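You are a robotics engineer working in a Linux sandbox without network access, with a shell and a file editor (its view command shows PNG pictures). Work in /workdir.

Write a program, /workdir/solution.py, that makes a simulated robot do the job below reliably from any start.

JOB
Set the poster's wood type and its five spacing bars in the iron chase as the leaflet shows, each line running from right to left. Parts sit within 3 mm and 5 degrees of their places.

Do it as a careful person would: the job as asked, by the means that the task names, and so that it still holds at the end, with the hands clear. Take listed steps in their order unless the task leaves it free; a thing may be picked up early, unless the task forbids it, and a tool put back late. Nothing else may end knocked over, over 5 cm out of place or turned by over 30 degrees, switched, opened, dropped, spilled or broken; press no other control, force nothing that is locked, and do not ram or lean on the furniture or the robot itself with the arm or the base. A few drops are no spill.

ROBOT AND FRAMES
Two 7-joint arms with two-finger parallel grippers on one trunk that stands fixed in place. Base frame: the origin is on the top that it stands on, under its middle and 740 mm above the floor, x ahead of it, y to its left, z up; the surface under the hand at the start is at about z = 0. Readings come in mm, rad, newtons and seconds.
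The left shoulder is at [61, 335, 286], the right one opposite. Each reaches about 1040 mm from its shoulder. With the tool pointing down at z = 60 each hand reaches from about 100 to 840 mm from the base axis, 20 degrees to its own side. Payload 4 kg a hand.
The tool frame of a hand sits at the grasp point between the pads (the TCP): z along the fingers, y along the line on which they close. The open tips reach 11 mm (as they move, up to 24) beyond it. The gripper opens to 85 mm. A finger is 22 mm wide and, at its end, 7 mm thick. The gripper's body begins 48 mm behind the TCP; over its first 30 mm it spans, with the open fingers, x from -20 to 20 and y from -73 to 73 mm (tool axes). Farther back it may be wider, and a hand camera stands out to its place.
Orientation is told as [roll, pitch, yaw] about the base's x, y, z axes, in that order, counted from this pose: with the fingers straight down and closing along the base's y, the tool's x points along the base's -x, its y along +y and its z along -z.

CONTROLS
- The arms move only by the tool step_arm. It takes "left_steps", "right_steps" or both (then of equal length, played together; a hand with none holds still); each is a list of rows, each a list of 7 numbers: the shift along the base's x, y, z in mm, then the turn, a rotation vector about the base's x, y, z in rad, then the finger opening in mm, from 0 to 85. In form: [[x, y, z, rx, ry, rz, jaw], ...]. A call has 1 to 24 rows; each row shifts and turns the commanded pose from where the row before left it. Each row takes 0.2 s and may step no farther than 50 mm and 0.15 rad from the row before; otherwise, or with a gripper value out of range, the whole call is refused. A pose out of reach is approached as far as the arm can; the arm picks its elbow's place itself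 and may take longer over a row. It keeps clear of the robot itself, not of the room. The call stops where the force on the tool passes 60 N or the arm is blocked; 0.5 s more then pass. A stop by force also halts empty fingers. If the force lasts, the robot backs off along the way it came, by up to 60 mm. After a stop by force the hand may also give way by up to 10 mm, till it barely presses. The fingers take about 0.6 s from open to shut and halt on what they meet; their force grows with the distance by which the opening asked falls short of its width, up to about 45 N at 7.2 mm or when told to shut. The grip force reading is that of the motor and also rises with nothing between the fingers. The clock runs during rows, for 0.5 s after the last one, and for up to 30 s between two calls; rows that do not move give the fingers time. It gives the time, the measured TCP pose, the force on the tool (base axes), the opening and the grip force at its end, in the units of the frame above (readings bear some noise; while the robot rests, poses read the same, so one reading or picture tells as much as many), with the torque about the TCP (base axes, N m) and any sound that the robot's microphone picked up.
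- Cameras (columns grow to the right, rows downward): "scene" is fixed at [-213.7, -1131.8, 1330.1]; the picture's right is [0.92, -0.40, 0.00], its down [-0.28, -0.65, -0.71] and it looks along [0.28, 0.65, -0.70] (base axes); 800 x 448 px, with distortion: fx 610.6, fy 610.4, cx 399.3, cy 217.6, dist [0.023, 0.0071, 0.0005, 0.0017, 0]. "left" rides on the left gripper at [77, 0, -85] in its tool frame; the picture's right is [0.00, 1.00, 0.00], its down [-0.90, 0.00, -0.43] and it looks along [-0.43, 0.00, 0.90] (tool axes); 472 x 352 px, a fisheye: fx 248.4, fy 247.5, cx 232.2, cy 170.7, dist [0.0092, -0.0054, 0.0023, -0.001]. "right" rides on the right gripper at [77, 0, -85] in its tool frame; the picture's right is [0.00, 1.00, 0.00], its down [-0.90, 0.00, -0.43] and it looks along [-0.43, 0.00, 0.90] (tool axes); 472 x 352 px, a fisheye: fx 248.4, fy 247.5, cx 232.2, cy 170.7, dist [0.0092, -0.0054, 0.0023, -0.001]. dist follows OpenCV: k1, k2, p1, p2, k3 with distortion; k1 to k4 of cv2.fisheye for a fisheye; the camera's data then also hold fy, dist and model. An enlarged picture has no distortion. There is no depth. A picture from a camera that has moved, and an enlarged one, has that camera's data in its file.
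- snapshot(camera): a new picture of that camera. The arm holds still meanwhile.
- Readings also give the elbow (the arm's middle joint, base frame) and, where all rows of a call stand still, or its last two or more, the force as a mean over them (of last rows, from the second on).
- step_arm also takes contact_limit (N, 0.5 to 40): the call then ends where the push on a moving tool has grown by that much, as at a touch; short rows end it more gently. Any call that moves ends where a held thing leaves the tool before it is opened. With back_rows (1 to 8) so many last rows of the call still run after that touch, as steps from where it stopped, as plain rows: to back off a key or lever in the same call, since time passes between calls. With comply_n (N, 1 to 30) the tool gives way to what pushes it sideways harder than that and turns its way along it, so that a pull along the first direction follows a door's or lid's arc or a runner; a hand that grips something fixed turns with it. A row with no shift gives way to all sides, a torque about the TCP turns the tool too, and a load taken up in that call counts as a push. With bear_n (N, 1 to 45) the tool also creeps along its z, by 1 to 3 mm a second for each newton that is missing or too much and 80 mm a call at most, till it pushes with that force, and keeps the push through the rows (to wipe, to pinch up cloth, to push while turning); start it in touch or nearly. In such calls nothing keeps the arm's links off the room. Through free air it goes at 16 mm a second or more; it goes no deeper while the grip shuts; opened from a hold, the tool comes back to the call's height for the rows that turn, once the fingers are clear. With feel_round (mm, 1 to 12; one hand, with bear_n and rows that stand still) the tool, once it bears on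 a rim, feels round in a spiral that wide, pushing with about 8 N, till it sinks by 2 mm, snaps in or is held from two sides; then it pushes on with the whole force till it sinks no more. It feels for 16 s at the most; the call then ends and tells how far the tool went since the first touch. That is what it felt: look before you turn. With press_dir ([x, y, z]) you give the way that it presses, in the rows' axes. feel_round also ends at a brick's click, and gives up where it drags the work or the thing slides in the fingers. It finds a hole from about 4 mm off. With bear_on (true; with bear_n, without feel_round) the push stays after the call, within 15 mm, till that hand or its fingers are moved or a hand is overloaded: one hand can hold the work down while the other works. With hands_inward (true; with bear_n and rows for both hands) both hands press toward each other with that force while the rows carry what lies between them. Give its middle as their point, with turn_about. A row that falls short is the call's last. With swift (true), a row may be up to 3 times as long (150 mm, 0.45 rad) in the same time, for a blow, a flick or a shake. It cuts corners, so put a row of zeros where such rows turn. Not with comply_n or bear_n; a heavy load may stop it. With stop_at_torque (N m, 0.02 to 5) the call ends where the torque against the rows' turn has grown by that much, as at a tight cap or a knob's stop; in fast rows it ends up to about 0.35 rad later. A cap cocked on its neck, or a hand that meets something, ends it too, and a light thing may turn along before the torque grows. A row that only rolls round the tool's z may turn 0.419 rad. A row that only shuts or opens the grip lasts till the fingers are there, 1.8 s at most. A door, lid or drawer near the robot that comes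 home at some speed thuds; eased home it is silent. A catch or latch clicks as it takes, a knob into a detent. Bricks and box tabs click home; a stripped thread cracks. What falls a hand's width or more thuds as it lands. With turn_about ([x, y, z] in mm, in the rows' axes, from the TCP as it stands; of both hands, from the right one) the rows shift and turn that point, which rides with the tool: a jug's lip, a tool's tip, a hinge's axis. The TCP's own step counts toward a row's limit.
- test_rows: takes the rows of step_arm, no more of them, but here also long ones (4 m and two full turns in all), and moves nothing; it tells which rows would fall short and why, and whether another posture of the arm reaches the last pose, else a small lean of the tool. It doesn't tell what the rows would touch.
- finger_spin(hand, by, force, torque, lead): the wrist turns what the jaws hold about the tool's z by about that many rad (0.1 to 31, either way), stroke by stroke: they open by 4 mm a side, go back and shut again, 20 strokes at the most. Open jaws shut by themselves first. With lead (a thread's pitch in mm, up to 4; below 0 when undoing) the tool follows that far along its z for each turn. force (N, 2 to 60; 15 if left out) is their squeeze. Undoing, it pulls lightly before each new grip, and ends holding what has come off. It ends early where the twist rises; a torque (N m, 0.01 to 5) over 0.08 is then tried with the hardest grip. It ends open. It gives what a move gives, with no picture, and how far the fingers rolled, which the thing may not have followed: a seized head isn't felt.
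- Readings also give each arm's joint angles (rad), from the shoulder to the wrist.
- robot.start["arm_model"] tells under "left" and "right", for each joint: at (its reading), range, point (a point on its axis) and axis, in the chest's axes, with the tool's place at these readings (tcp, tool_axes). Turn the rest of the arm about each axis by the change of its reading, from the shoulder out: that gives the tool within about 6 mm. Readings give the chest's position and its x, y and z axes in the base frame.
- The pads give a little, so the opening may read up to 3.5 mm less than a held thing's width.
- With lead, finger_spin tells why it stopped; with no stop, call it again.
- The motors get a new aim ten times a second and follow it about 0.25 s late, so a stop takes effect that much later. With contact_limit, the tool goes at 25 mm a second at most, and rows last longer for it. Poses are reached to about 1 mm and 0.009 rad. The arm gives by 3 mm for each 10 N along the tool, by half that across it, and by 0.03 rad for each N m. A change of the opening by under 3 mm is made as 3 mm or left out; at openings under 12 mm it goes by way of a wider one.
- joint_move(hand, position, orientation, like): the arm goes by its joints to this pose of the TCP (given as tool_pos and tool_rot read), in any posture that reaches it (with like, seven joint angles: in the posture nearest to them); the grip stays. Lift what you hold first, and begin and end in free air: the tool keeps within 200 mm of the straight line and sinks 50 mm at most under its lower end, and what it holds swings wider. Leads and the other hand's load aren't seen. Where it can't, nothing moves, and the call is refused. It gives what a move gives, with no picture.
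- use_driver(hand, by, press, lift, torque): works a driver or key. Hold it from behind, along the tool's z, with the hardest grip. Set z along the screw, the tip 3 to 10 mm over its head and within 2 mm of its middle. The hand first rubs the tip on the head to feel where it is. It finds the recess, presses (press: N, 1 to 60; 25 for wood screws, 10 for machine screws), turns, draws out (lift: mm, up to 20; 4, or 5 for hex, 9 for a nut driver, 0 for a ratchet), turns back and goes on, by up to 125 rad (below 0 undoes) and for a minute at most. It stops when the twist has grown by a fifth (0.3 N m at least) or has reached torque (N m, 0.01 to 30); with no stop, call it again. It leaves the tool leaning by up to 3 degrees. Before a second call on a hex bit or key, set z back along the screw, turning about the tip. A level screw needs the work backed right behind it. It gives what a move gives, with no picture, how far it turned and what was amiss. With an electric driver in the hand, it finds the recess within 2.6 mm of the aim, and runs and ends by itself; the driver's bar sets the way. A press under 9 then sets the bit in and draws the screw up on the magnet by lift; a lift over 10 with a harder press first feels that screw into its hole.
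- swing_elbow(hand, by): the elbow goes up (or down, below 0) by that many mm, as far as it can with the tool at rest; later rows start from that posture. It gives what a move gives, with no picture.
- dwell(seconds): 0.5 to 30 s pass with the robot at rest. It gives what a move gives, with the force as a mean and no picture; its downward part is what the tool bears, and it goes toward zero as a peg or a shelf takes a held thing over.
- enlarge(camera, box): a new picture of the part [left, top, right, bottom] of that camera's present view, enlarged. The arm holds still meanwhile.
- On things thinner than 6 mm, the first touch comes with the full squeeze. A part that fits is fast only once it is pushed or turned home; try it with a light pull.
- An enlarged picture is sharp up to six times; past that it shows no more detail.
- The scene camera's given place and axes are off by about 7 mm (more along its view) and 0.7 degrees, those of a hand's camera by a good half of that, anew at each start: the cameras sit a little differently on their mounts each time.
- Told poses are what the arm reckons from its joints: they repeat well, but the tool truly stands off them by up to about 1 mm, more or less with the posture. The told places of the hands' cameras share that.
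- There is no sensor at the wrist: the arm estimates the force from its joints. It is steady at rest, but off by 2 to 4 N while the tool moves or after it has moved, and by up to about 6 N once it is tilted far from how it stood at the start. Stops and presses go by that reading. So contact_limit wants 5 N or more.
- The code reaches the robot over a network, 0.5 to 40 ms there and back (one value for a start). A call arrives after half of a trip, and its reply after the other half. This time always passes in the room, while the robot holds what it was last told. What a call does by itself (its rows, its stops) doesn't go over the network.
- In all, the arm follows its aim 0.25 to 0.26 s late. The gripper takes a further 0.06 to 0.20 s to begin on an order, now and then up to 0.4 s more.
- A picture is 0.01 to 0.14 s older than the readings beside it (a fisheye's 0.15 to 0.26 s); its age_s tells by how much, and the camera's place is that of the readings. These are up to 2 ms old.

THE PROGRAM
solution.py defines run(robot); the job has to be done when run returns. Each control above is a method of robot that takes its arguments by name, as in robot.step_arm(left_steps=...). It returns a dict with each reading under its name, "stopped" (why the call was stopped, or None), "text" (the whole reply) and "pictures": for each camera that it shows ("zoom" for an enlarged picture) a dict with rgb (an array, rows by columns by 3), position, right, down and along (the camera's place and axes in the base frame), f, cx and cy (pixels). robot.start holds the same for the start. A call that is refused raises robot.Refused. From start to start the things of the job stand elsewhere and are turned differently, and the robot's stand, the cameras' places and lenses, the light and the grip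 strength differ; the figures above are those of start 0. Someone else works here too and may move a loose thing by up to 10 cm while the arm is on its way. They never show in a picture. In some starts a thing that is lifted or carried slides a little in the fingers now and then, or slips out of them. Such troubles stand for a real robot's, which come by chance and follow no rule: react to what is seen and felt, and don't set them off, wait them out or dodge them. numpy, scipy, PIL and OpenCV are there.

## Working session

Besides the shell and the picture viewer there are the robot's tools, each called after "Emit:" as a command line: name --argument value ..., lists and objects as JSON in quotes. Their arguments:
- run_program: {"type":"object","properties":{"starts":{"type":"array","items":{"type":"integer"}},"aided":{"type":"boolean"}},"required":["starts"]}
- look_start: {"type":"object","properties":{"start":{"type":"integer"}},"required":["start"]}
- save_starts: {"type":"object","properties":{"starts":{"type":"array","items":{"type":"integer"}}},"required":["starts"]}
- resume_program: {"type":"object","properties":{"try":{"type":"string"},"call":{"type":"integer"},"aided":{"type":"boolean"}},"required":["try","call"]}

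Start 0 reads:
clock: 0.0
left_tool_pos: [434.8, 452.1, 305.5]
left_tool_rot: [0.0, 0.0, 0.0]
left_ft_force: [0.0, 0.0, 0.0]
left_ft_torque: [0.0, 0.0, 0.0]
left_opening: 85.1
left_grip_force: 0.1
left_joint angles: [0.134, 0.229, 0.574, 1.632, -0.127, 1.318, -2.681]
left_elbow: [159.1, 322.9, 695.0]
right_tool_pos: [376.2, 10.1, 303.0]
right_tool_rot: [0.0, 0.0, 0.0]
right_ft_force: [0.0, 0.0, 0.0]
right_ft_torque: [0.0, 0.0, 0.0]
right_opening: 85.1
right_grip_force: 0.1
right_joint angles: [0.82, 0.38, 0.002, 1.395, 0.0, 1.367, 2.323]
right_elbow: [171.1, -218.9, 676.0]
chest position: [-0.1, -0.1, 285.7]
chest axes: [[1.0, -0.0004, 0.0], [0.0004, 1.0, 0.0], [0.0, 0.0, 1.0]]
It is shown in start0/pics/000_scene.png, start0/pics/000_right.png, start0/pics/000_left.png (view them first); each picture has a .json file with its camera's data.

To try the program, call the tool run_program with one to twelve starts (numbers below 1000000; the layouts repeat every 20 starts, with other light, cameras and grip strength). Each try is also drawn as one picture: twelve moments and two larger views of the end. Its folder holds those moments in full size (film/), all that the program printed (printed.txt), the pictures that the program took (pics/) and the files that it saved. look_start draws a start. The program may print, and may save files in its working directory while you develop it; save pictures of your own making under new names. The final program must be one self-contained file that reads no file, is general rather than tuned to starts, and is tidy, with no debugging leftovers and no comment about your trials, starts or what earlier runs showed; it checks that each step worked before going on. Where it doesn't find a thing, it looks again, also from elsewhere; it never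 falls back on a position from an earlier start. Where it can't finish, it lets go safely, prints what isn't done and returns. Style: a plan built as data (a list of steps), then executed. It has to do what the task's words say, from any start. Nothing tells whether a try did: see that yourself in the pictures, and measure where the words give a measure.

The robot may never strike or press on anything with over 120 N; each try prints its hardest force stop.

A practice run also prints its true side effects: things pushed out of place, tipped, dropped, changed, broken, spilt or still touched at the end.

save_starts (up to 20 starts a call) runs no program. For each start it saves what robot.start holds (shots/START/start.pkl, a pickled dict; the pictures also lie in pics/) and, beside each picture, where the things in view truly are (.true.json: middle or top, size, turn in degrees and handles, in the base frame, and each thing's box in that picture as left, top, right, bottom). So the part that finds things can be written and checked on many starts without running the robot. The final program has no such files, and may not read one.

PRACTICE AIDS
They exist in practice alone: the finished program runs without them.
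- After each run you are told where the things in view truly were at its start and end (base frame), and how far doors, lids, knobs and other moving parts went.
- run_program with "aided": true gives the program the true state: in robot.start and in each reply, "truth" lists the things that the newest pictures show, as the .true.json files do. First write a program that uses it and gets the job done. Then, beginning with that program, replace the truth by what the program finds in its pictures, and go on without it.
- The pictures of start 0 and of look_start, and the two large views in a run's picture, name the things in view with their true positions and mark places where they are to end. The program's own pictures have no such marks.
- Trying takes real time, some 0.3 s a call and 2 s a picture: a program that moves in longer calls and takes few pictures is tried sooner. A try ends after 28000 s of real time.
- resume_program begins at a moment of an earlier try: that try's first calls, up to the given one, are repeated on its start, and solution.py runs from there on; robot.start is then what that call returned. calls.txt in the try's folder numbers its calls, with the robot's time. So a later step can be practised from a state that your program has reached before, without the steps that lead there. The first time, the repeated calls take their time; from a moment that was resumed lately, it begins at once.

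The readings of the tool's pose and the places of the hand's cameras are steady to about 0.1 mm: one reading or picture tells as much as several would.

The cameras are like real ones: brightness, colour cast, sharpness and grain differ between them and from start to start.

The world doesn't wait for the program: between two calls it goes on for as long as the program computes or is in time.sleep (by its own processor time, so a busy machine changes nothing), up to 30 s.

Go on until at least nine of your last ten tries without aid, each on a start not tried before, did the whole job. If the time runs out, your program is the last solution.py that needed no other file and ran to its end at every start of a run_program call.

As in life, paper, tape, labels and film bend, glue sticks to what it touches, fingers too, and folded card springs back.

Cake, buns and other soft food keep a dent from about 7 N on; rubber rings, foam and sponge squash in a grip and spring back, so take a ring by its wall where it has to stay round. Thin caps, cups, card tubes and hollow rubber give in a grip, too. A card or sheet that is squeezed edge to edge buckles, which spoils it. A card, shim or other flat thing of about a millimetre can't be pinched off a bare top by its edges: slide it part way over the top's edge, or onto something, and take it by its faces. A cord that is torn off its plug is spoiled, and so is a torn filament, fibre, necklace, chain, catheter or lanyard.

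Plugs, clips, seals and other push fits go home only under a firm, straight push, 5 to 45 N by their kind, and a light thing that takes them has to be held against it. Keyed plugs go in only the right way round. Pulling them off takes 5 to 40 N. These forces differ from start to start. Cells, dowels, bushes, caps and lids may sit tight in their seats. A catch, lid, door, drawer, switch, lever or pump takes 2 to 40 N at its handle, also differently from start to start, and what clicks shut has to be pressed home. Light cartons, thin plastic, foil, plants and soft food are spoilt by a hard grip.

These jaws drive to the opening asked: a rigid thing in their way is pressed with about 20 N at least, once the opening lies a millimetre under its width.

```bash
cd /workdir; ls -laR . | head -50; cat start0/pics/*.json; nproc; free -g
```

```text
.:
total 16
drwxr-xr-x  4 agent agent 4096 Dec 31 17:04 .
drwxr-xr-x 22 root  root  4096 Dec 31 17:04 ..
drwxr-xr-x  2 agent agent 4096 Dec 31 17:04 pics
drwxr-xr-x  3 agent agent 4096 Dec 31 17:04 start0

./pics:
total 8
drwxr-xr-x 2 agent agent 4096 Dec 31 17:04 .
drwxr-xr-x 4 agent agent 4096 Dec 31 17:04 ..

./start0:
total 12
drwxr-xr-x 3 agent agent 4096 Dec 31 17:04 .
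drwxr-xr-x 4 agent agent 4096 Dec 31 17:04 ..
drwxr-xr-x 2 agent agent 4096 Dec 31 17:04 pics

./start0/pics:
total 1056
drwxr-xr-x 2 agent agent   4096 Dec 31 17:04 .
drwxr-xr-x 3 agent agent   4096 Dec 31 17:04 ..
-rw-r--r-- 1 agent agent    270 Jan  1  1970 000_left.json
-rw-r--r-- 1 agent agent 225363 Jan  1  1970 000_left.png
-rw-r--r-- 1 agent agent    268 Jan  1  1970 000_right.json
-rw-r--r-- 1 agent agent 271048 Jan  1  1970 000_right.png
-rw-r--r-- 1 agent agent    275 Jan  1  1970 000_scene.json
-rw-r--r-- 1 agent agent 556577 Jan  1  1970 000_scene.png
{"position": [359.0, 452.7, 390.9], "right": [-0.0002, 1.0, -0.0009], "down": [0.9034, 0.0006, 0.4289], "along": [0.4289, -0.0007, -0.9034], "f": 248.4, "cx": 232.2, "cy": 170.7, "fy": 247.5, "dist": [0.0092, -0.0054, 0.0023, -0.001], "model": "fisheye", "age_s": 0.163}{"position": [299.2, 10.4, 388.8], "right": [0.0001, 1.0, -0.0009], "down": [0.9032, 0.0003, 0.4294], "along": [0.4294, -0.0007, -0.9032], "f": 248.4, "cx": 232.2, "cy": 170.7, "fy": 247.5, "dist": [0.0092, -0.0054, 0.0023, -0.001], "model": "fisheye", "age_s": 0.178}{"position": [-213.7, -1131.8, 1330.1], "right": [0.9182, -0.3961, 0.0], "down": [-0.2784, -0.6453, -0.7114], "along": [0.2817, 0.6532, -0.7028], "f": 610.6, "cx": 399.3, "cy": 217.6, "fy": 610.4, "dist": [0.023, 0.0071, 0.0005, 0.0017, 0], "model": "radial", "age_s": 0.022}2
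               total        used        free      shared  buff/cache   available
Mem:               3           0           3           0           0           3
Swap:              0           0           0
```

View /workdir/start0/pics/000_scene.png

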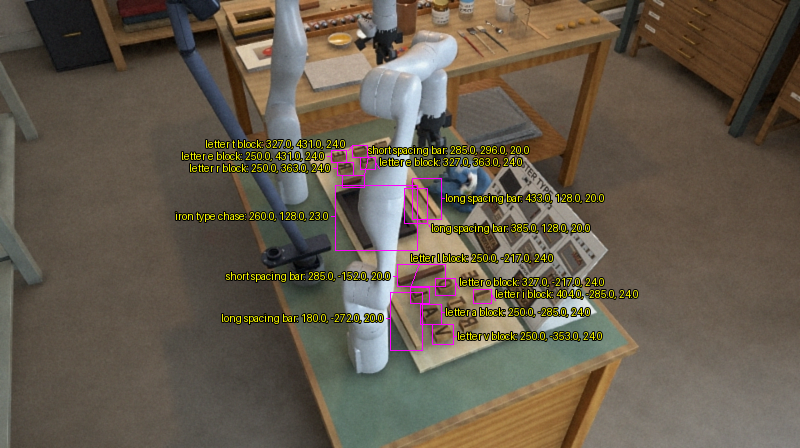

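View /workdir/start0/pics/000_right.png

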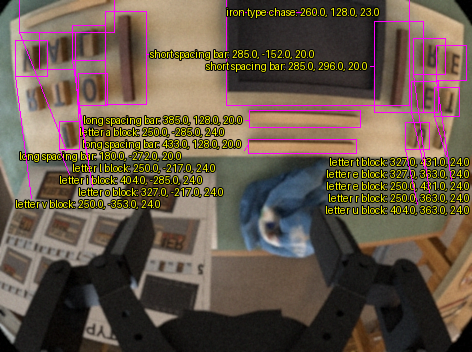

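View /workdir/start0/pics/000_left.png

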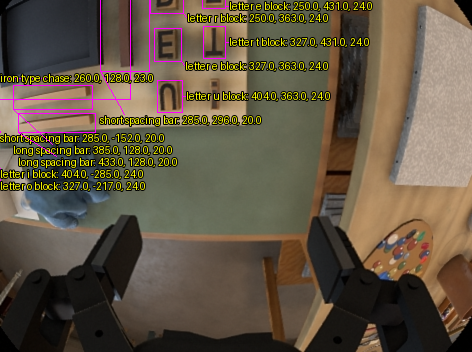

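Emit:
save_starts --starts '[0,1,2,3,4,5,6,7,8,9,10,11,12,13,14,15,16,17,18,19]'

```text
shots/0: start.pkl, pics/000_scene.true.json, pics/000_right.true.json, pics/000_left.true.json
shots/1: start.pkl, pics/000_scene.true.json, pics/000_right.true.json, pics/000_left.true.json
shots/2: start.pkl, pics/000_scene.true.json, pics/000_right.true.json, pics/000_left.true.json
shots/3: start.pkl, pics/000_scene.true.json, pics/000_right.true.json, pics/000_left.true.json
shots/4: start.pkl, pics/000_scene.true.json, pics/000_right.true.json, pics/000_left.true.json
shots/5: start.pkl, pics/000_scene.true.json, pics/000_right.true.json, pics/000_left.true.json
shots/6: start.pkl, pics/000_scene.true.json, pics/000_right.true.json, pics/000_left.true.json
shots/7: start.pkl, pics/000_scene.true.json, pics/000_right.true.json, pics/000_left.true.json
shots/8: start.pkl, pics/000_scene.true.json, pics/000_right.true.json, pics/000_left.true.json
shots/9: start.pkl, pics/000_scene.true.json, pics/000_right.true.json, pics/000_left.true.json
shots/10: start.pkl, pics/000_scene.true.json, pics/000_right.true.json, pics/000_left.true.json
shots/11: start.pkl, pics/000_scene.true.json, pics/000_right.true.json, pics/000_left.true.json
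shots/12: start.pkl, pics/000_scene.true.json, pics/000_right.true.json, pics/000_left.true.json
shots/13: start.pkl, pics/000_scene.true.json, pics/000_right.true.json, pics/000_left.true.json
shots/14: start.pkl, pics/000_scene.true.json, pics/000_right.true.json, pics/000_left.true.json
shots/15: start.pkl, pics/000_scene.true.json, pics/000_right.true.json, pics/000_left.true.json
shots/16: start.pkl, pics/000_scene.true.json, pics/000_right.true.json, pics/000_left.true.json
shots/17: start.pkl, pics/000_scene.true.json, pics/000_right.true.json, pics/000_left.true.json
shots/18: start.pkl, pics/000_scene.true.json, pics/000_right.true.json, pics/000_left.true.json
shots/19: start.pkl, pics/000_scene.true.json, pics/000_right.true.json, pics/000_left.true.json
```

Emit:
look_start --start 1

```text
clock: 0.0
left_tool_pos: [448.1, 438.0, 261.2]
left_tool_rot: [0.0, 0.002, -0.002]
left_ft_force: [0.0, 0.0, 0.0]
left_ft_torque: [0.0, 0.0, 0.0]
left_opening: 85.1
left_grip_force: 0.1
left_joint angles: [0.422, 0.358, 0.955, 1.716, -0.307, 1.23, -2.534]
left_elbow: [201.9, 275.0, 678.1]
right_tool_pos: [376.4, -3.9, 297.5]
right_tool_rot: [0.0, 0.0, -0.002]
right_ft_force: [0.0, 0.0, 0.0]
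right_ft_torque: [0.0, 0.0, 0.0]
right_opening: 85.1
right_grip_force: 0.0
right_joint angles: [0.752, 0.363, -0.066, 1.44, 0.024, 1.339, 2.32]
right_elbow: [173.1, -232.1, 679.1]
chest position: [0.0, 0.1, 285.9]
chest axes: [[1.0, -0.0004, 0.0], [0.0004, 1.0, 0.0], [0.0, 0.0, 1.0]]
pictures: runs/002_start1/pics/000_scene.png, runs/002_start1/pics/000_right.png, runs/002_start1/pics/000_left.png
```

```bash
cd /workdir; ls shots/0 shots/0/pics; python3 -c "
import json
for c in ['scene','right','left']:
    d=json.load(open(f'shots/0/pics/000_{c}.true.json'))
    print(c)
    if isinstance(d,list):
        for t in d: print(t)
    else: print(d)
import pickle
s=pickle.load(open('shots/0/start.pkl','rb'))
for k,v in s.items():
    if k!='pictures': print(k, v)
for k,v in s['pictures'].items():
    print(k,{a:(b if a!='rgb' else b.shape) for a,b in v.items()})
"; python3 -V; python3 -c "import cv2,numpy,scipy,PIL;print(cv2.__version__,numpy.__version__,scipy.__version__,PIL.__version__)"; pip list 2>/dev/null
```

```text
shots/0:
pics
start.pkl

shots/0/pics:
000_left.json
000_left.png
000_left.true.json
000_right.json
000_right.png
000_right.true.json
000_scene.json
000_scene.png
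000_scene.true.json
scene
{'time_s': 0.0, 'things': [{'name': 'iron type chase', 'centre': [260.0, 128.0, 23.0], 'size': [249.0, 171.0, 21.0], 'yaw': -90.0, 'tilt': 0, 'foot_top_z': [12.0, 33.0], 'box': [335, 185, 417, 250]}, {'name': 'short spacing bar', 'centre': [285.0, 296.0, 20.0], 'size': [16.0, 139.0, 16.0], 'yaw': -90.0, 'tilt': 0, 'foot_top_z': [12.0, 28.0], 'box': [342, 175, 364, 187]}, {'name': 'short spacing bar', 'centre': [285.0, -152.0, 20.0], 'size': [16.0, 139.0, 16.0], 'yaw': -90.0, 'tilt': 0, 'foot_top_z': [12.0, 28.0], 'box': [397, 264, 445, 286]}, {'name': 'long spacing bar', 'centre': [385.0, 128.0, 20.0], 'size': [184.0, 16.0, 16.0], 'yaw': -90.0, 'tilt': 0, 'foot_top_z': [12.0, 28.0], 'box': [404, 188, 427, 223]}, {'name': 'long spacing bar', 'centre': [433.0, 128.0, 20.0], 'size': [184.0, 16.0, 16.0], 'yaw': -90.0, 'tilt': 0, 'foot_top_z': [12.0, 28.0], 'box': [412, 178, 441, 219]}, {'name': 'long spacing bar', 'centre': [180.0, -272.0, 20.0], 'size': [184.0, 16.0, 16.0], 'yaw': -90.0, 'tilt': 0, 'foot_top_z': [12.0, 28.0], 'box': [390, 292, 422, 350]}, {'name': 'letter a block', 'centre': [250.0, -285.0, 24.0], 'size': [34.0, 45.0, 24.0], 'yaw': -90.0, 'tilt': 0, 'foot_top_z': [12.0, 36.0], 'box': [420, 304, 441, 324]}, {'name': 'letter t block', 'centre': [327.0, 431.0, 24.0], 'size': [27.0, 45.0, 24.0], 'yaw': -90.0, 'tilt': 0, 'foot_top_z': [12.0, 36.0], 'box': [352, 145, 367, 157]}, {'name': 'letter e block', 'centre': [327.0, 363.0, 24.0], 'size': [26.0, 45.0, 24.0], 'yaw': -90.0, 'tilt': 0, 'foot_top_z': [12.0, 36.0], 'box': [360, 157, 375, 169]}, {'name': 'letter l block', 'centre': [250.0, -217.0, 24.0], 'size': [25.0, 45.0, 24.0], 'yaw': -90.0, 'tilt': 0, 'foot_top_z': [12.0, 36.0], 'box': [410, 287, 429, 303]}, {'name': 'letter i block',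 'centre': [404.0, -285.0, 24.0], 'size': [16.0, 45.0, 24.0], 'yaw': -90.0, 'tilt': 0, 'foot_top_z': [12.0, 36.0], 'box': [473, 289, 491, 303]}, {'name': 'letter e block', 'centre': [250.0, 431.0, 24.0], 'size': [26.0, 45.0, 24.0], 'yaw': -90.0, 'tilt': 0, 'foot_top_z': [12.0, 36.0], 'box': [331, 150, 346, 162]}, {'name': 'letter r block', 'centre': [250.0, 363.0, 24.0], 'size': [29.0, 45.0, 24.0], 'yaw': -90.0, 'tilt': 0, 'foot_top_z': [12.0, 36.0], 'box': [337, 162, 353, 175]}, {'name': 'letter o block', 'centre': [327.0, -217.0, 24.0], 'size': [30.0, 45.0, 24.0], 'yaw': -90.0, 'tilt': 0, 'foot_top_z': [12.0, 36.0], 'box': [435, 278, 455, 295]}, {'name': 'letter u block', 'centre': [404.0, 363.0, 24.0], 'size': [28.0, 45.0, 24.0], 'yaw': -90.0, 'tilt': 0, 'foot_top_z': [12.0, 36.0]}, {'name': 'letter v block', 'centre': [250.0, -353.0, 24.0], 'size': [31.0, 45.0, 24.0], 'yaw': -90.0, 'tilt': 0, 'foot_top_z': [12.0, 36.0], 'box': [432, 324, 453, 344]}]}
right
{'time_s': 0.0, 'things': [{'name': 'iron type chase', 'centre': [260.0, 128.0, 23.0], 'size': [249.0, 171.0, 21.0], 'yaw': -90.0, 'tilt': 0, 'foot_top_z': [12.0, 33.0], 'box': [226, -22, 409, 105]}, {'name': 'short spacing bar', 'centre': [285.0, 296.0, 20.0], 'size': [16.0, 139.0, 16.0], 'yaw': -90.0, 'tilt': 0, 'foot_top_z': [12.0, 28.0], 'box': [374, 21, 423, 112]}, {'name': 'short spacing bar', 'centre': [285.0, -152.0, 20.0], 'size': [16.0, 139.0, 16.0], 'yaw': -90.0, 'tilt': 0, 'foot_top_z': [12.0, 28.0], 'box': [105, 11, 146, 104]}, {'name': 'long spacing bar', 'centre': [385.0, 128.0, 20.0], 'size': [184.0, 16.0, 16.0], 'yaw': -90.0, 'tilt': 0, 'foot_top_z': [12.0, 28.0], 'box': [249, 110, 360, 127]}, {'name': 'long spacing bar', 'centre': [433.0, 128.0, 20.0], 'size': [184.0, 16.0, 16.0], 'yaw': -90.0, 'tilt':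 0, 'foot_top_z': [12.0, 28.0], 'box': [248, 139, 356, 153]}, {'name': 'long spacing bar', 'centre': [180.0, -272.0, 20.0], 'size': [184.0, 16.0, 16.0], 'yaw': -90.0, 'tilt': 0, 'foot_top_z': [12.0, 28.0], 'box': [19, -9, 114, 32]}, {'name': 'letter a block', 'centre': [250.0, -285.0, 24.0], 'size': [34.0, 45.0, 24.0], 'yaw': -90.0, 'tilt': 0, 'foot_top_z': [12.0, 36.0], 'box': [39, 32, 75, 69]}, {'name': 'letter t block', 'centre': [327.0, 431.0, 24.0], 'size': [27.0, 45.0, 24.0], 'yaw': -90.0, 'tilt': 0, 'foot_top_z': [12.0, 36.0], 'box': [434, 87, 459, 116]}, {'name': 'letter e block', 'centre': [327.0, 363.0, 24.0], 'size': [26.0, 45.0, 24.0], 'yaw': -90.0, 'tilt': 0, 'foot_top_z': [12.0, 36.0], 'box': [411, 81, 438, 112]}, {'name': 'letter l block', 'centre': [250.0, -217.0, 24.0], 'size': [25.0, 45.0, 24.0], 'yaw': -90.0, 'tilt': 0, 'foot_top_z': [12.0, 36.0], 'box': [72, 25, 105, 60]}, {'name': 'letter i block', 'centre': [404.0, -285.0, 24.0], 'size': [16.0, 45.0, 24.0], 'yaw': -90.0, 'tilt': 0, 'foot_top_z': [12.0, 36.0], 'box': [59, 121, 79, 149]}, {'name': 'letter e block', 'centre': [250.0, 431.0, 24.0], 'size': [26.0, 45.0, 24.0], 'yaw': -90.0, 'tilt': 0, 'foot_top_z': [12.0, 36.0], 'box': [436, 45, 466, 80]}, {'name': 'letter r block', 'centre': [250.0, 363.0, 24.0], 'size': [29.0, 45.0, 24.0], 'yaw': -90.0, 'tilt': 0, 'foot_top_z': [12.0, 36.0], 'box': [413, 38, 445, 74]}, {'name': 'letter o block', 'centre': [327.0, -217.0, 24.0], 'size': [30.0, 45.0, 24.0], 'yaw': -90.0, 'tilt': 0, 'foot_top_z': [12.0, 36.0], 'box': [78, 73, 107, 105]}, {'name': 'letter u block', 'centre': [404.0, 363.0, 24.0], 'size': [28.0, 45.0, 24.0], 'yaw': -90.0, 'tilt': 0, 'foot_top_z': [12.0, 36.0], 'box': [405, 122, 429, 149]}, {'name': 'letter v block', 'centre': [250.0, -353.0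, 24.0], 'size': [31.0, 45.0, 24.0], 'yaw': -90.0, 'tilt': 0, 'foot_top_z': [12.0, 36.0], 'box': [15, 40, 47, 76]}]}
left
{'time_s': 0.0, 'things': [{'name': 'iron type chase', 'centre': [260.0, 128.0, 23.0], 'size': [249.0, 171.0, 21.0], 'yaw': -90.0, 'tilt': 0, 'foot_top_z': [12.0, 33.0], 'box': [-30, -45, 130, 99]}, {'name': 'short spacing bar', 'centre': [285.0, 296.0, 20.0], 'size': [16.0, 139.0, 16.0], 'yaw': -90.0, 'tilt': 0, 'foot_top_z': [12.0, 28.0], 'box': [100, -24, 149, 71]}, {'name': 'short spacing bar', 'centre': [285.0, -152.0, 20.0], 'size': [16.0, 139.0, 16.0], 'yaw': -90.0, 'tilt': 0, 'foot_top_z': [12.0, 28.0], 'box': [-46, 31, -9, 109]}, {'name': 'long spacing bar', 'centre': [385.0, 128.0, 20.0], 'size': [184.0, 16.0, 16.0], 'yaw': -90.0, 'tilt': 0, 'foot_top_z': [12.0, 28.0], 'box': [13, 85, 92, 109]}, {'name': 'long spacing bar', 'centre': [433.0, 128.0, 20.0], 'size': [184.0, 16.0, 16.0], 'yaw': -90.0, 'tilt': 0, 'foot_top_z': [12.0, 28.0], 'box': [18, 113, 95, 132]}, {'name': 'long spacing bar', 'centre': [180.0, -272.0, 20.0], 'size': [184.0, 16.0, 16.0], 'yaw': -90.0, 'tilt': 0, 'foot_top_z': [12.0, 28.0]}, {'name': 'letter a block', 'centre': [250.0, -285.0, 24.0], 'size': [34.0, 45.0, 24.0], 'yaw': -90.0, 'tilt': 0, 'foot_top_z': [12.0, 36.0]}, {'name': 'letter t block', 'centre': [327.0, 431.0, 24.0], 'size': [27.0, 45.0, 24.0], 'yaw': -90.0, 'tilt': 0, 'foot_top_z': [12.0, 36.0], 'box': [203, 26, 225, 58]}, {'name': 'letter e block', 'centre': [327.0, 363.0, 24.0], 'size': [26.0, 45.0, 24.0], 'yaw': -90.0, 'tilt': 0, 'foot_top_z': [12.0, 36.0], 'box': [154, 28, 181, 61]}, {'name': 'letter l block', 'centre': [250.0, -217.0, 24.0], 'size': [25.0, 45.0, 24.0], 'yaw': -90.0, 'tilt': 0, 'foot_top_z': [12.0, 36.0]}, {'name': 'letter i block', 'centre':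 [404.0, -285.0, 24.0], 'size': [16.0, 45.0, 24.0], 'yaw': -90.0, 'tilt': 0, 'foot_top_z': [12.0, 36.0], 'box': [-50, 117, -40, 137]}, {'name': 'letter e block', 'centre': [250.0, 431.0, 24.0], 'size': [26.0, 45.0, 24.0], 'yaw': -90.0, 'tilt': 0, 'foot_top_z': [12.0, 36.0], 'box': [202, -24, 225, 8]}, {'name': 'letter r block', 'centre': [250.0, 363.0, 24.0], 'size': [29.0, 45.0, 24.0], 'yaw': -90.0, 'tilt': 0, 'foot_top_z': [12.0, 36.0], 'box': [150, -22, 183, 13]}, {'name': 'letter o block', 'centre': [327.0, -217.0, 24.0], 'size': [30.0, 45.0, 24.0], 'yaw': -90.0, 'tilt': 0, 'foot_top_z': [12.0, 36.0], 'box': [-46, 81, -32, 107]}, {'name': 'letter u block', 'centre': [404.0, 363.0, 24.0], 'size': [28.0, 45.0, 24.0], 'yaw': -90.0, 'tilt': 0, 'foot_top_z': [12.0, 36.0], 'box': [157, 80, 182, 112]}, {'name': 'letter v block', 'centre': [250.0, -353.0, 24.0], 'size': [31.0, 45.0, 24.0], 'yaw': -90.0, 'tilt': 0, 'foot_top_z': [12.0, 36.0]}]}
stopped None
text clock: 0.0
left_tool_pos: [434.8, 452.1, 305.5]
left_tool_rot: [0.0, 0.0, 0.0]
left_ft_force: [0.0, 0.0, 0.0]
left_ft_torque: [0.0, 0.0, 0.0]
left_opening: 85.1
left_grip_force: 0.1
left_joint angles: [0.134, 0.229, 0.574, 1.632, -0.127, 1.318, -2.681]
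left_elbow: [159.1, 322.9, 695.0]
right_tool_pos: [376.2, 10.1, 303.0]
right_tool_rot: [0.0, 0.0, 0.0]
right_ft_force: [0.0, 0.0, 0.0]
right_ft_torque: [0.0, 0.0, 0.0]
right_opening: 85.1
right_grip_force: 0.1
right_joint angles: [0.82, 0.38, 0.002, 1.395, 0.0, 1.367, 2.323]
right_elbow: [171.1, -218.9, 676.0]
chest position: [-0.1, -0.1, 285.7]
chest axes: [[1.0, -0.0004, 0.0], [0.0004, 1.0, 0.0], [0.0, 0.0, 1.0]]
clock 0.0
left_tool_pos [434.8, 452.1, 305.5]
left_tool_rot [0.0, 0.0, 0.0]
left_ft_force [0.0, 0.0, 0.0]
left_ft_torque [0.0, 0.0, 0.0]
left_opening 85.1
left_grip_force 0.1
left_joint angles [0.134, 0.229, 0.574, 1.632, -0.127, 1.318, -2.681]
left_elbow [159.1, 322.9, 695.0]
right_tool_pos [376.2, 10.1, 303.0]
right_tool_rot [0.0, 0.0, 0.0]
right_ft_force [0.0, 0.0, 0.0]
right_ft_torque [0.0, 0.0, 0.0]
right_opening 85.1
right_grip_force 0.1
right_joint angles [0.82, 0.38, 0.002, 1.395, 0.0, 1.367, 2.323]
right_elbow [171.1, -218.9, 676.0]
chest position [-0.1, -0.1, 285.7]
chest axes [[1.0, -0.0004, 0.0], [0.0004, 1.0, 0.0], [0.0, 0.0, 1.0]]
arm_model {'left': {'at': [0.13387, 0.22951, 0.57386, 1.63258, -0.12741, 1.31737, -2.68135], 'range': [[-3.05433, 3.05433], [-2.19911, 2.19911], [-3.05433, 3.05433], [0.03491, 2.53073], [-3.05433, 3.05433], [-2.04204, 2.04204], [-3.05433, 3.05433]], 'point': [[60.0, 330.0, -128.3], [60.7, 335.3, 0.0], [109.0, 335.3, 204.9], [159.0, 323.1, 409.0], [342.4, 407.0, 355.9], [434.4, 452.4, 329.4], [434.4, 452.3, 161.9]], 'axis': [[0.0, 0.0, -1.0], [0.1334, 0.9911, 0.0], [0.2254, -0.0303, 0.9738], [-0.4119, 0.9028, 0.1235], [0.8673, 0.4299, -0.2507], [-0.444, 0.896, 0.0005], [-0.0002, 0.0004, -1.0]], 'slides': [False, False, False, False, False, False, False], 'tcp': [434.4, 452.3, 19.9], 'tool_axes': [[-1.0, 0.0001, 0.0002],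 [0.0001, 1.0, 0.0004], [-0.0002, 0.0004, -1.0]]}, 'right': {'at': [0.81996, 0.38135, 0.00105, 1.39365, -0.00052, 1.36642, 2.32234], 'range': [[-3.05433, 3.05433], [-2.19911, 2.19911], [-3.05433, 3.05433], [0.03491, 2.53073], [-3.05433, 3.05433], [-2.04204, 2.04204], [-3.05433, 3.05433]], 'point': [[60.0, -330.0, -128.3], [63.9, -333.7, 0.0], [122.0, -280.8, 195.3], [170.8, -219.2, 390.6], [305.5, -65.8, 348.3], [376.2, 10.1, 326.9], [376.1, 10.3, 159.4]], 'axis': [[0.0, 0.0, 1.0], [-0.7311, 0.6823, 0.0], [-0.2539, -0.272, -0.9282], [-0.7304, 0.683, -0.0004], [-0.6689, -0.7152, 0.2027], [-0.7303, 0.6831, 0.0001], [-0.0001, -0.0002, 1.0]], 'slides': [False, False, False, False, False, False, False], 'tcp': [376.1, 10.3, 17.4], 'tool_axes': [[-1.0, 0.0004, -0.0001], [0.0004, 1.0, 0.0002], [0.0001, 0.0002, -1.0]]}}
scene {'position': array([ -213.7, -1131.8,  1330.1]), 'right': array([ 0.9182, -0.3961,  0.    ]), 'down': array([-0.2784, -0.6453, -0.7114]), 'along': array([ 0.2817,  0.6532, -0.7028]), 'f': 610.6, 'cx': 399.3, 'cy': 217.6, 'fy': 610.4, 'dist': array([0.023 , 0.0071, 0.0005, 0.0017, 0.    ]), 'model': 'radial', 'age_s': 0.022, 'rgb': (448, 800, 3)}
right {'position': array([299.2,  10.4, 388.8]), 'right': array([ 1.e-04,  1.e+00, -9.e-04]), 'down': array([9.032e-01, 3.000e-04, 4.294e-01]), 'along': array([ 4.294e-01, -7.000e-04, -9.032e-01]), 'f': 248.4, 'cx': 232.2, 'cy': 170.7, 'fy': 247.5, 'dist': array([ 0.0092, -0.0054,  0.0023, -0.001 ]), 'model': 'fisheye', 'age_s': 0.178, 'rgb': (352, 472, 3)}
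left {'position': array([359. , 452.7, 390.9]), 'right': array([-2.e-04,  1.e+00, -9.e-04]), 'down': array([9.034e-01, 6.000e-04, 4.289e-01]), 'along': array([ 4.289e-01, -7.000e-04, -9.034e-01]), 'f': 248.4, 'cx': 232.2, 'cy': 170.7, 'fy': 247.5, 'dist': array([ 0.0092, -0.0054,  0.0023, -0.001 ]), 'model': 'fisheye', 'age_s': 0.163, 'rgb': (352, 472, 3)}
Python 3.13.15
4.12.0 2.3.5 1.16.1 12.3.0
```

View /workdir/runs/002_start1/pics/000_scene.png

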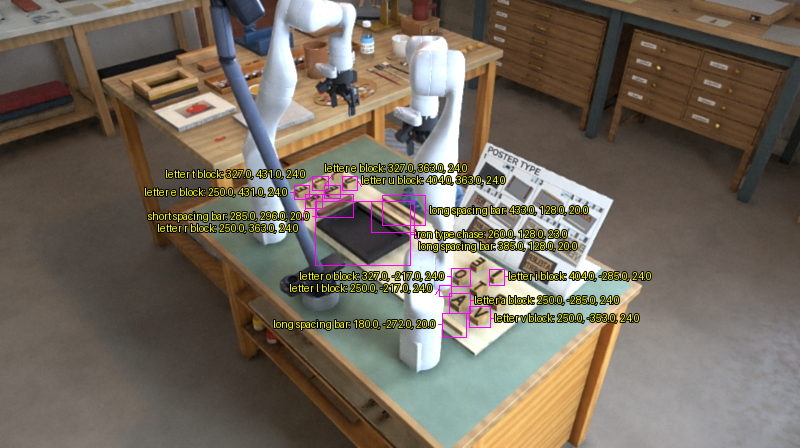

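```bash
cd /workdir; python3 -c "
import json
for s in range(20):
    seen={}
    for c in ['scene','right','left']:
        d=json.load(open(f'shots/{s}/pics/000_{c}.true.json'))
        for t in d['things']:
            seen[(t['name'],tuple(t['centre']))]=t
    print(s, len(seen))
    print('   ', '; '.join(f\"{k[0].replace('letter ','').replace(' block','').replace(' spacing bar','')} {t['centre'][0]:.0f},{t['centre'][1]:.0f},{t['centre'][2]:.0f} y{t['yaw']:.0f} {t['size'][0]:.0f}x{t['size'][1]:.0f}\" for k,t in seen.items()))
"
python3 -c "
from PIL import Image
for c,(w,h),n in [('scene',(800,448),2),('right',(472,352),4)]:
    for g in range(1 if c=='right' else 3):
        ss=range(20) if c=='right' else range(g*8,min(20,g*8+8))
        ss=list(ss)
        im=Image.new('RGB',(w*n,h*((len(ss)+n-1)//n)))
        for i,s in enumerate(ss):
            im.paste(Image.open(f'shots/{s}/pics/000_{c}.png'),((i%n)*w,(i//n)*h))
        im.save(f'/tmp/m_{c}{g}.png')
"
```

```text
0 16
    iron type chase 260,128,23 y-90 249x171; short 285,296,20 y-90 16x139; short 285,-152,20 y-90 16x139; long 385,128,20 y-90 184x16; long 433,128,20 y-90 184x16; long 180,-272,20 y-90 184x16; a 250,-285,24 y-90 34x45; t 327,431,24 y-90 27x45; e 327,363,24 y-90 26x45; l 250,-217,24 y-90 25x45; i 404,-285,24 y-90 16x45; e 250,431,24 y-90 26x45; r 250,363,24 y-90 29x45; o 327,-217,24 y-90 30x45; u 404,363,24 y-90 28x45; v 250,-353,24 y-90 31x45
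1 16
    iron type chase 260,128,23 y-90 249x171; short 285,296,20 y-90 16x139; short 285,-152,20 y-90 16x139; long 385,128,20 y-90 184x16; long 433,128,20 y-90 184x16; long 180,-272,20 y-90 184x16; a 250,-285,24 y-90 34x45; t 327,431,24 y-90 27x45; e 327,363,24 y-90 26x45; l 250,-217,24 y-90 25x45; i 404,-285,24 y-90 16x45; e 250,431,24 y-90 26x45; r 250,363,24 y-90 29x45; o 327,-217,24 y-90 30x45; u 404,363,24 y-90 28x45; v 250,-353,24 y-90 31x45
2 16
    iron type chase 260,128,23 y-90 249x171; short 285,296,20 y-90 16x139; short 285,-152,20 y-90 16x139; long 385,128,20 y-90 184x16; long 433,128,20 y-90 184x16; long 180,-272,20 y-90 184x16; a 250,-285,24 y-90 34x45; t 327,431,24 y-90 27x45; e 327,363,24 y-90 26x45; l 250,-217,24 y-90 25x45; i 404,-285,24 y-90 16x45; e 250,431,24 y-90 26x45; r 250,363,24 y-90 29x45; o 327,-217,24 y-90 30x45; u 404,363,24 y-90 28x45; v 250,-353,24 y-90 31x45
3 16
    iron type chase 260,128,23 y-90 249x171; short 285,296,20 y-90 16x139; short 285,-152,20 y-90 16x139; long 385,128,20 y-90 184x16; long 433,128,20 y-90 184x16; long 180,-272,20 y-90 184x16; a 250,-285,24 y-90 34x45; t 327,431,24 y-90 27x45; e 327,363,24 y-90 26x45; l 250,-217,24 y-90 25x45; i 404,-285,24 y-90 16x45; e 250,431,24 y-90 26x45; r 250,363,24 y-90 29x45; o 327,-217,24 y-90 30x45; u 404,363,24 y-90 28x45; v 250,-353,24 y-90 31x45
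4 16
    iron type chase 260,128,23 y-90 249x171; short 285,296,20 y-90 16x139; short 285,-152,20 y-90 16x139; long 385,128,20 y-90 184x16; long 433,128,20 y-90 184x16; long 180,-272,20 y-90 184x16; a 250,-285,24 y-90 34x45; t 327,431,24 y-90 27x45; e 327,363,24 y-90 26x45; l 250,-217,24 y-90 25x45; i 404,-285,24 y-90 16x45; e 250,431,24 y-90 26x45; r 250,363,24 y-90 29x45; o 327,-217,24 y-90 30x45; u 404,363,24 y-90 28x45; v 250,-353,24 y-90 31x45
5 16
    iron type chase 260,128,23 y-90 249x171; short 285,296,20 y-90 16x139; short 285,-152,20 y-90 16x139; long 385,128,20 y-90 184x16; long 433,128,20 y-90 184x16; long 180,-272,20 y-90 184x16; a 250,-285,24 y-90 34x45; t 327,431,24 y-90 27x45; e 327,363,24 y-90 26x45; l 250,-217,24 y-90 25x45; i 404,-285,24 y-90 16x45; e 250,431,24 y-90 26x45; r 250,363,24 y-90 29x45; o 327,-217,24 y-90 30x45; u 404,363,24 y-90 28x45; v 250,-353,24 y-90 31x45
6 16
    iron type chase 260,128,23 y-90 249x171; short 285,296,20 y-90 16x139; short 285,-152,20 y-90 16x139; long 385,128,20 y-90 184x16; long 433,128,20 y-90 184x16; long 180,-272,20 y-90 184x16; a 250,-285,24 y-90 34x45; t 327,431,24 y-90 27x45; e 327,363,24 y-90 26x45; l 250,-217,24 y-90 25x45; i 404,-285,24 y-90 16x45; e 250,431,24 y-90 26x45; r 250,363,24 y-90 29x45; o 327,-217,24 y-90 30x45; u 404,363,24 y-90 28x45; v 250,-353,24 y-90 31x45
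7 16
    iron type chase 260,128,23 y-90 249x171; short 285,296,20 y-90 16x139; short 285,-152,20 y-90 16x139; long 385,128,20 y-90 184x16; long 433,128,20 y-90 184x16; long 180,-272,20 y-90 184x16; a 250,-285,24 y-90 34x45; t 327,431,24 y-90 27x45; e 327,363,24 y-90 26x45; l 250,-217,24 y-90 25x45; i 404,-285,24 y-90 16x45; e 250,431,24 y-90 26x45; r 250,363,24 y-90 29x45; o 327,-217,24 y-90 30x45; u 404,363,24 y-90 28x45; v 250,-353,24 y-90 31x45
8 16
    iron type chase 260,128,23 y-90 249x171; short 285,296,20 y-90 16x139; short 285,-152,20 y-90 16x139; long 385,128,20 y-90 184x16; long 433,128,20 y-90 184x16; long 180,-272,20 y-90 184x16; a 250,-285,24 y-90 34x45; t 327,431,24 y-90 27x45; e 327,363,24 y-90 26x45; l 250,-217,24 y-90 25x45; i 404,-285,24 y-90 16x45; e 250,431,24 y-90 26x45; r 250,363,24 y-90 29x45; o 327,-217,24 y-90 30x45; u 404,363,24 y-90 28x45; v 250,-353,24 y-90 31x45
9 16
    iron type chase 260,128,23 y-90 249x171; short 285,296,20 y-90 16x139; short 285,-152,20 y-90 16x139; long 385,128,20 y-90 184x16; long 433,128,20 y-90 184x16; long 180,-272,20 y-90 184x16; a 250,-285,24 y-90 34x45; t 327,431,24 y-90 27x45; e 327,363,24 y-90 26x45; l 250,-217,24 y-90 25x45; i 404,-285,24 y-90 16x45; e 250,431,24 y-90 26x45; r 250,363,24 y-90 29x45; o 327,-217,24 y-90 30x45; u 404,363,24 y-90 28x45; v 250,-353,24 y-90 31x45
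10 16
    iron type chase 260,128,23 y-90 249x171; short 285,296,20 y-90 16x139; short 285,-152,20 y-90 16x139; long 385,128,20 y-90 184x16; long 433,128,20 y-90 184x16; long 180,-272,20 y-90 184x16; a 250,-285,24 y-90 34x45; t 327,431,24 y-90 27x45; e 327,363,24 y-90 26x45; l 250,-217,24 y-90 25x45; i 404,-285,24 y-90 16x45; e 250,431,24 y-90 26x45; r 250,363,24 y-90 29x45; o 327,-217,24 y-90 30x45; u 404,363,24 y-90 28x45; v 250,-353,24 y-90 31x45
11 16
    iron type chase 260,128,23 y-90 249x171; short 285,296,20 y-90 16x139; short 285,-152,20 y-90 16x139; long 385,128,20 y-90 184x16; long 433,128,20 y-90 184x16; long 180,-272,20 y-90 184x16; a 250,-285,24 y-90 34x45; t 327,431,24 y-90 27x45; e 327,363,24 y-90 26x45; l 250,-217,24 y-90 25x45; i 404,-285,24 y-90 16x45; e 250,431,24 y-90 26x45; r 250,363,24 y-90 29x45; o 327,-217,24 y-90 30x45; u 404,363,24 y-90 28x45; v 250,-353,24 y-90 31x45
12 16
    iron type chase 259,131,23 y-90 249x171; short 285,299,20 y-90 16x139; short 283,-149,20 y-90 16x139; long 384,130,20 y-90 184x16; long 432,130,20 y-90 184x16; long 177,-269,20 y-90 184x16; a 247,-282,24 y-90 34x45; t 328,434,24 y-90 27x45; e 327,366,24 y-90 26x45; l 248,-214,24 y-90 25x45; i 401,-283,24 y-90 16x45; e 251,434,24 y-90 26x45; r 250,366,24 y-90 29x45; o 325,-214,24 y-90 30x45; u 404,365,24 y-90 28x45; v 247,-350,24 y-90 31x45
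13 16
    iron type chase 260,128,23 y-90 249x171; short 285,296,20 y-90 16x139; short 285,-152,20 y-90 16x139; long 385,128,20 y-90 184x16; long 433,128,20 y-90 184x16; long 180,-272,20 y-90 184x16; a 250,-285,24 y-90 34x45; t 327,431,24 y-90 27x45; e 327,363,24 y-90 26x45; l 250,-217,24 y-90 25x45; i 404,-285,24 y-90 16x45; e 250,431,24 y-90 26x45; r 250,363,24 y-90 29x45; o 327,-217,24 y-90 30x45; u 404,363,24 y-90 28x45; v 250,-353,24 y-90 31x45
14 16
    iron type chase 260,128,23 y-90 249x171; short 285,296,20 y-90 16x139; short 285,-152,20 y-90 16x139; long 385,128,20 y-90 184x16; long 433,128,20 y-90 184x16; long 180,-272,20 y-90 184x16; a 250,-285,24 y-90 34x45; t 327,431,24 y-90 27x45; e 327,363,24 y-90 26x45; l 250,-217,24 y-90 25x45; i 404,-285,24 y-90 16x45; e 250,431,24 y-90 26x45; r 250,363,24 y-90 29x45; o 327,-217,24 y-90 30x45; u 404,363,24 y-90 28x45; v 250,-353,24 y-90 31x45
15 16
    iron type chase 260,128,23 y-90 249x171; short 285,296,20 y-90 16x139; short 285,-152,20 y-90 16x139; long 385,128,20 y-90 184x16; long 433,128,20 y-90 184x16; long 180,-272,20 y-90 184x16; a 250,-285,24 y-90 34x45; t 327,431,24 y-90 27x45; e 327,363,24 y-90 26x45; l 250,-217,24 y-90 25x45; i 404,-285,24 y-90 16x45; e 250,431,24 y-90 26x45; r 250,363,24 y-90 29x45; o 327,-217,24 y-90 30x45; u 404,363,24 y-90 28x45; v 250,-353,24 y-90 31x45
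16 16
    iron type chase 260,128,23 y-90 249x171; short 285,296,20 y-90 16x139; short 285,-152,20 y-90 16x139; long 385,128,20 y-90 184x16; long 433,128,20 y-90 184x16; long 180,-272,20 y-90 184x16; a 250,-285,24 y-90 34x45; t 327,431,24 y-90 27x45; e 327,363,24 y-90 26x45; l 250,-217,24 y-90 25x45; i 404,-285,24 y-90 16x45; e 250,431,24 y-90 26x45; r 250,363,24 y-90 29x45; o 327,-217,24 y-90 30x45; u 404,363,24 y-90 28x45; v 250,-353,24 y-90 31x45
17 16
    iron type chase 260,128,23 y-90 249x171; short 285,296,20 y-90 16x139; short 285,-152,20 y-90 16x139; long 385,128,20 y-90 184x16; long 433,128,20 y-90 184x16; long 180,-272,20 y-90 184x16; a 250,-285,24 y-90 34x45; t 327,431,24 y-90 27x45; e 327,363,24 y-90 26x45; l 250,-217,24 y-90 25x45; i 404,-285,24 y-90 16x45; e 250,431,24 y-90 26x45; r 250,363,24 y-90 29x45; o 327,-217,24 y-90 30x45; u 404,363,24 y-90 28x45; v 250,-353,24 y-90 31x45
18 16
    iron type chase 260,128,23 y-90 249x171; short 285,296,20 y-90 16x139; short 285,-152,20 y-90 16x139; long 385,128,20 y-90 184x16; long 433,128,20 y-90 184x16; long 180,-272,20 y-90 184x16; a 250,-285,24 y-90 34x45; t 327,431,24 y-90 27x45; e 327,363,24 y-90 26x45; l 250,-217,24 y-90 25x45; i 404,-285,24 y-90 16x45; e 250,431,24 y-90 26x45; r 250,363,24 y-90 29x45; o 327,-217,24 y-90 30x45; u 404,363,24 y-90 28x45; v 250,-353,24 y-90 31x45
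19 16
    iron type chase 260,128,23 y-90 249x171; short 285,296,20 y-90 16x139; short 285,-152,20 y-90 16x139; long 385,128,20 y-90 184x16; long 433,128,20 y-90 184x16; long 180,-272,20 y-90 184x16; a 250,-285,24 y-90 34x45; t 327,431,24 y-90 27x45; e 327,363,24 y-90 26x45; l 250,-217,24 y-90 25x45; i 404,-285,24 y-90 16x45; e 250,431,24 y-90 26x45; r 250,363,24 y-90 29x45; o 327,-217,24 y-90 30x45; u 404,363,24 y-90 28x45; v 250,-353,24 y-90 31x45
```

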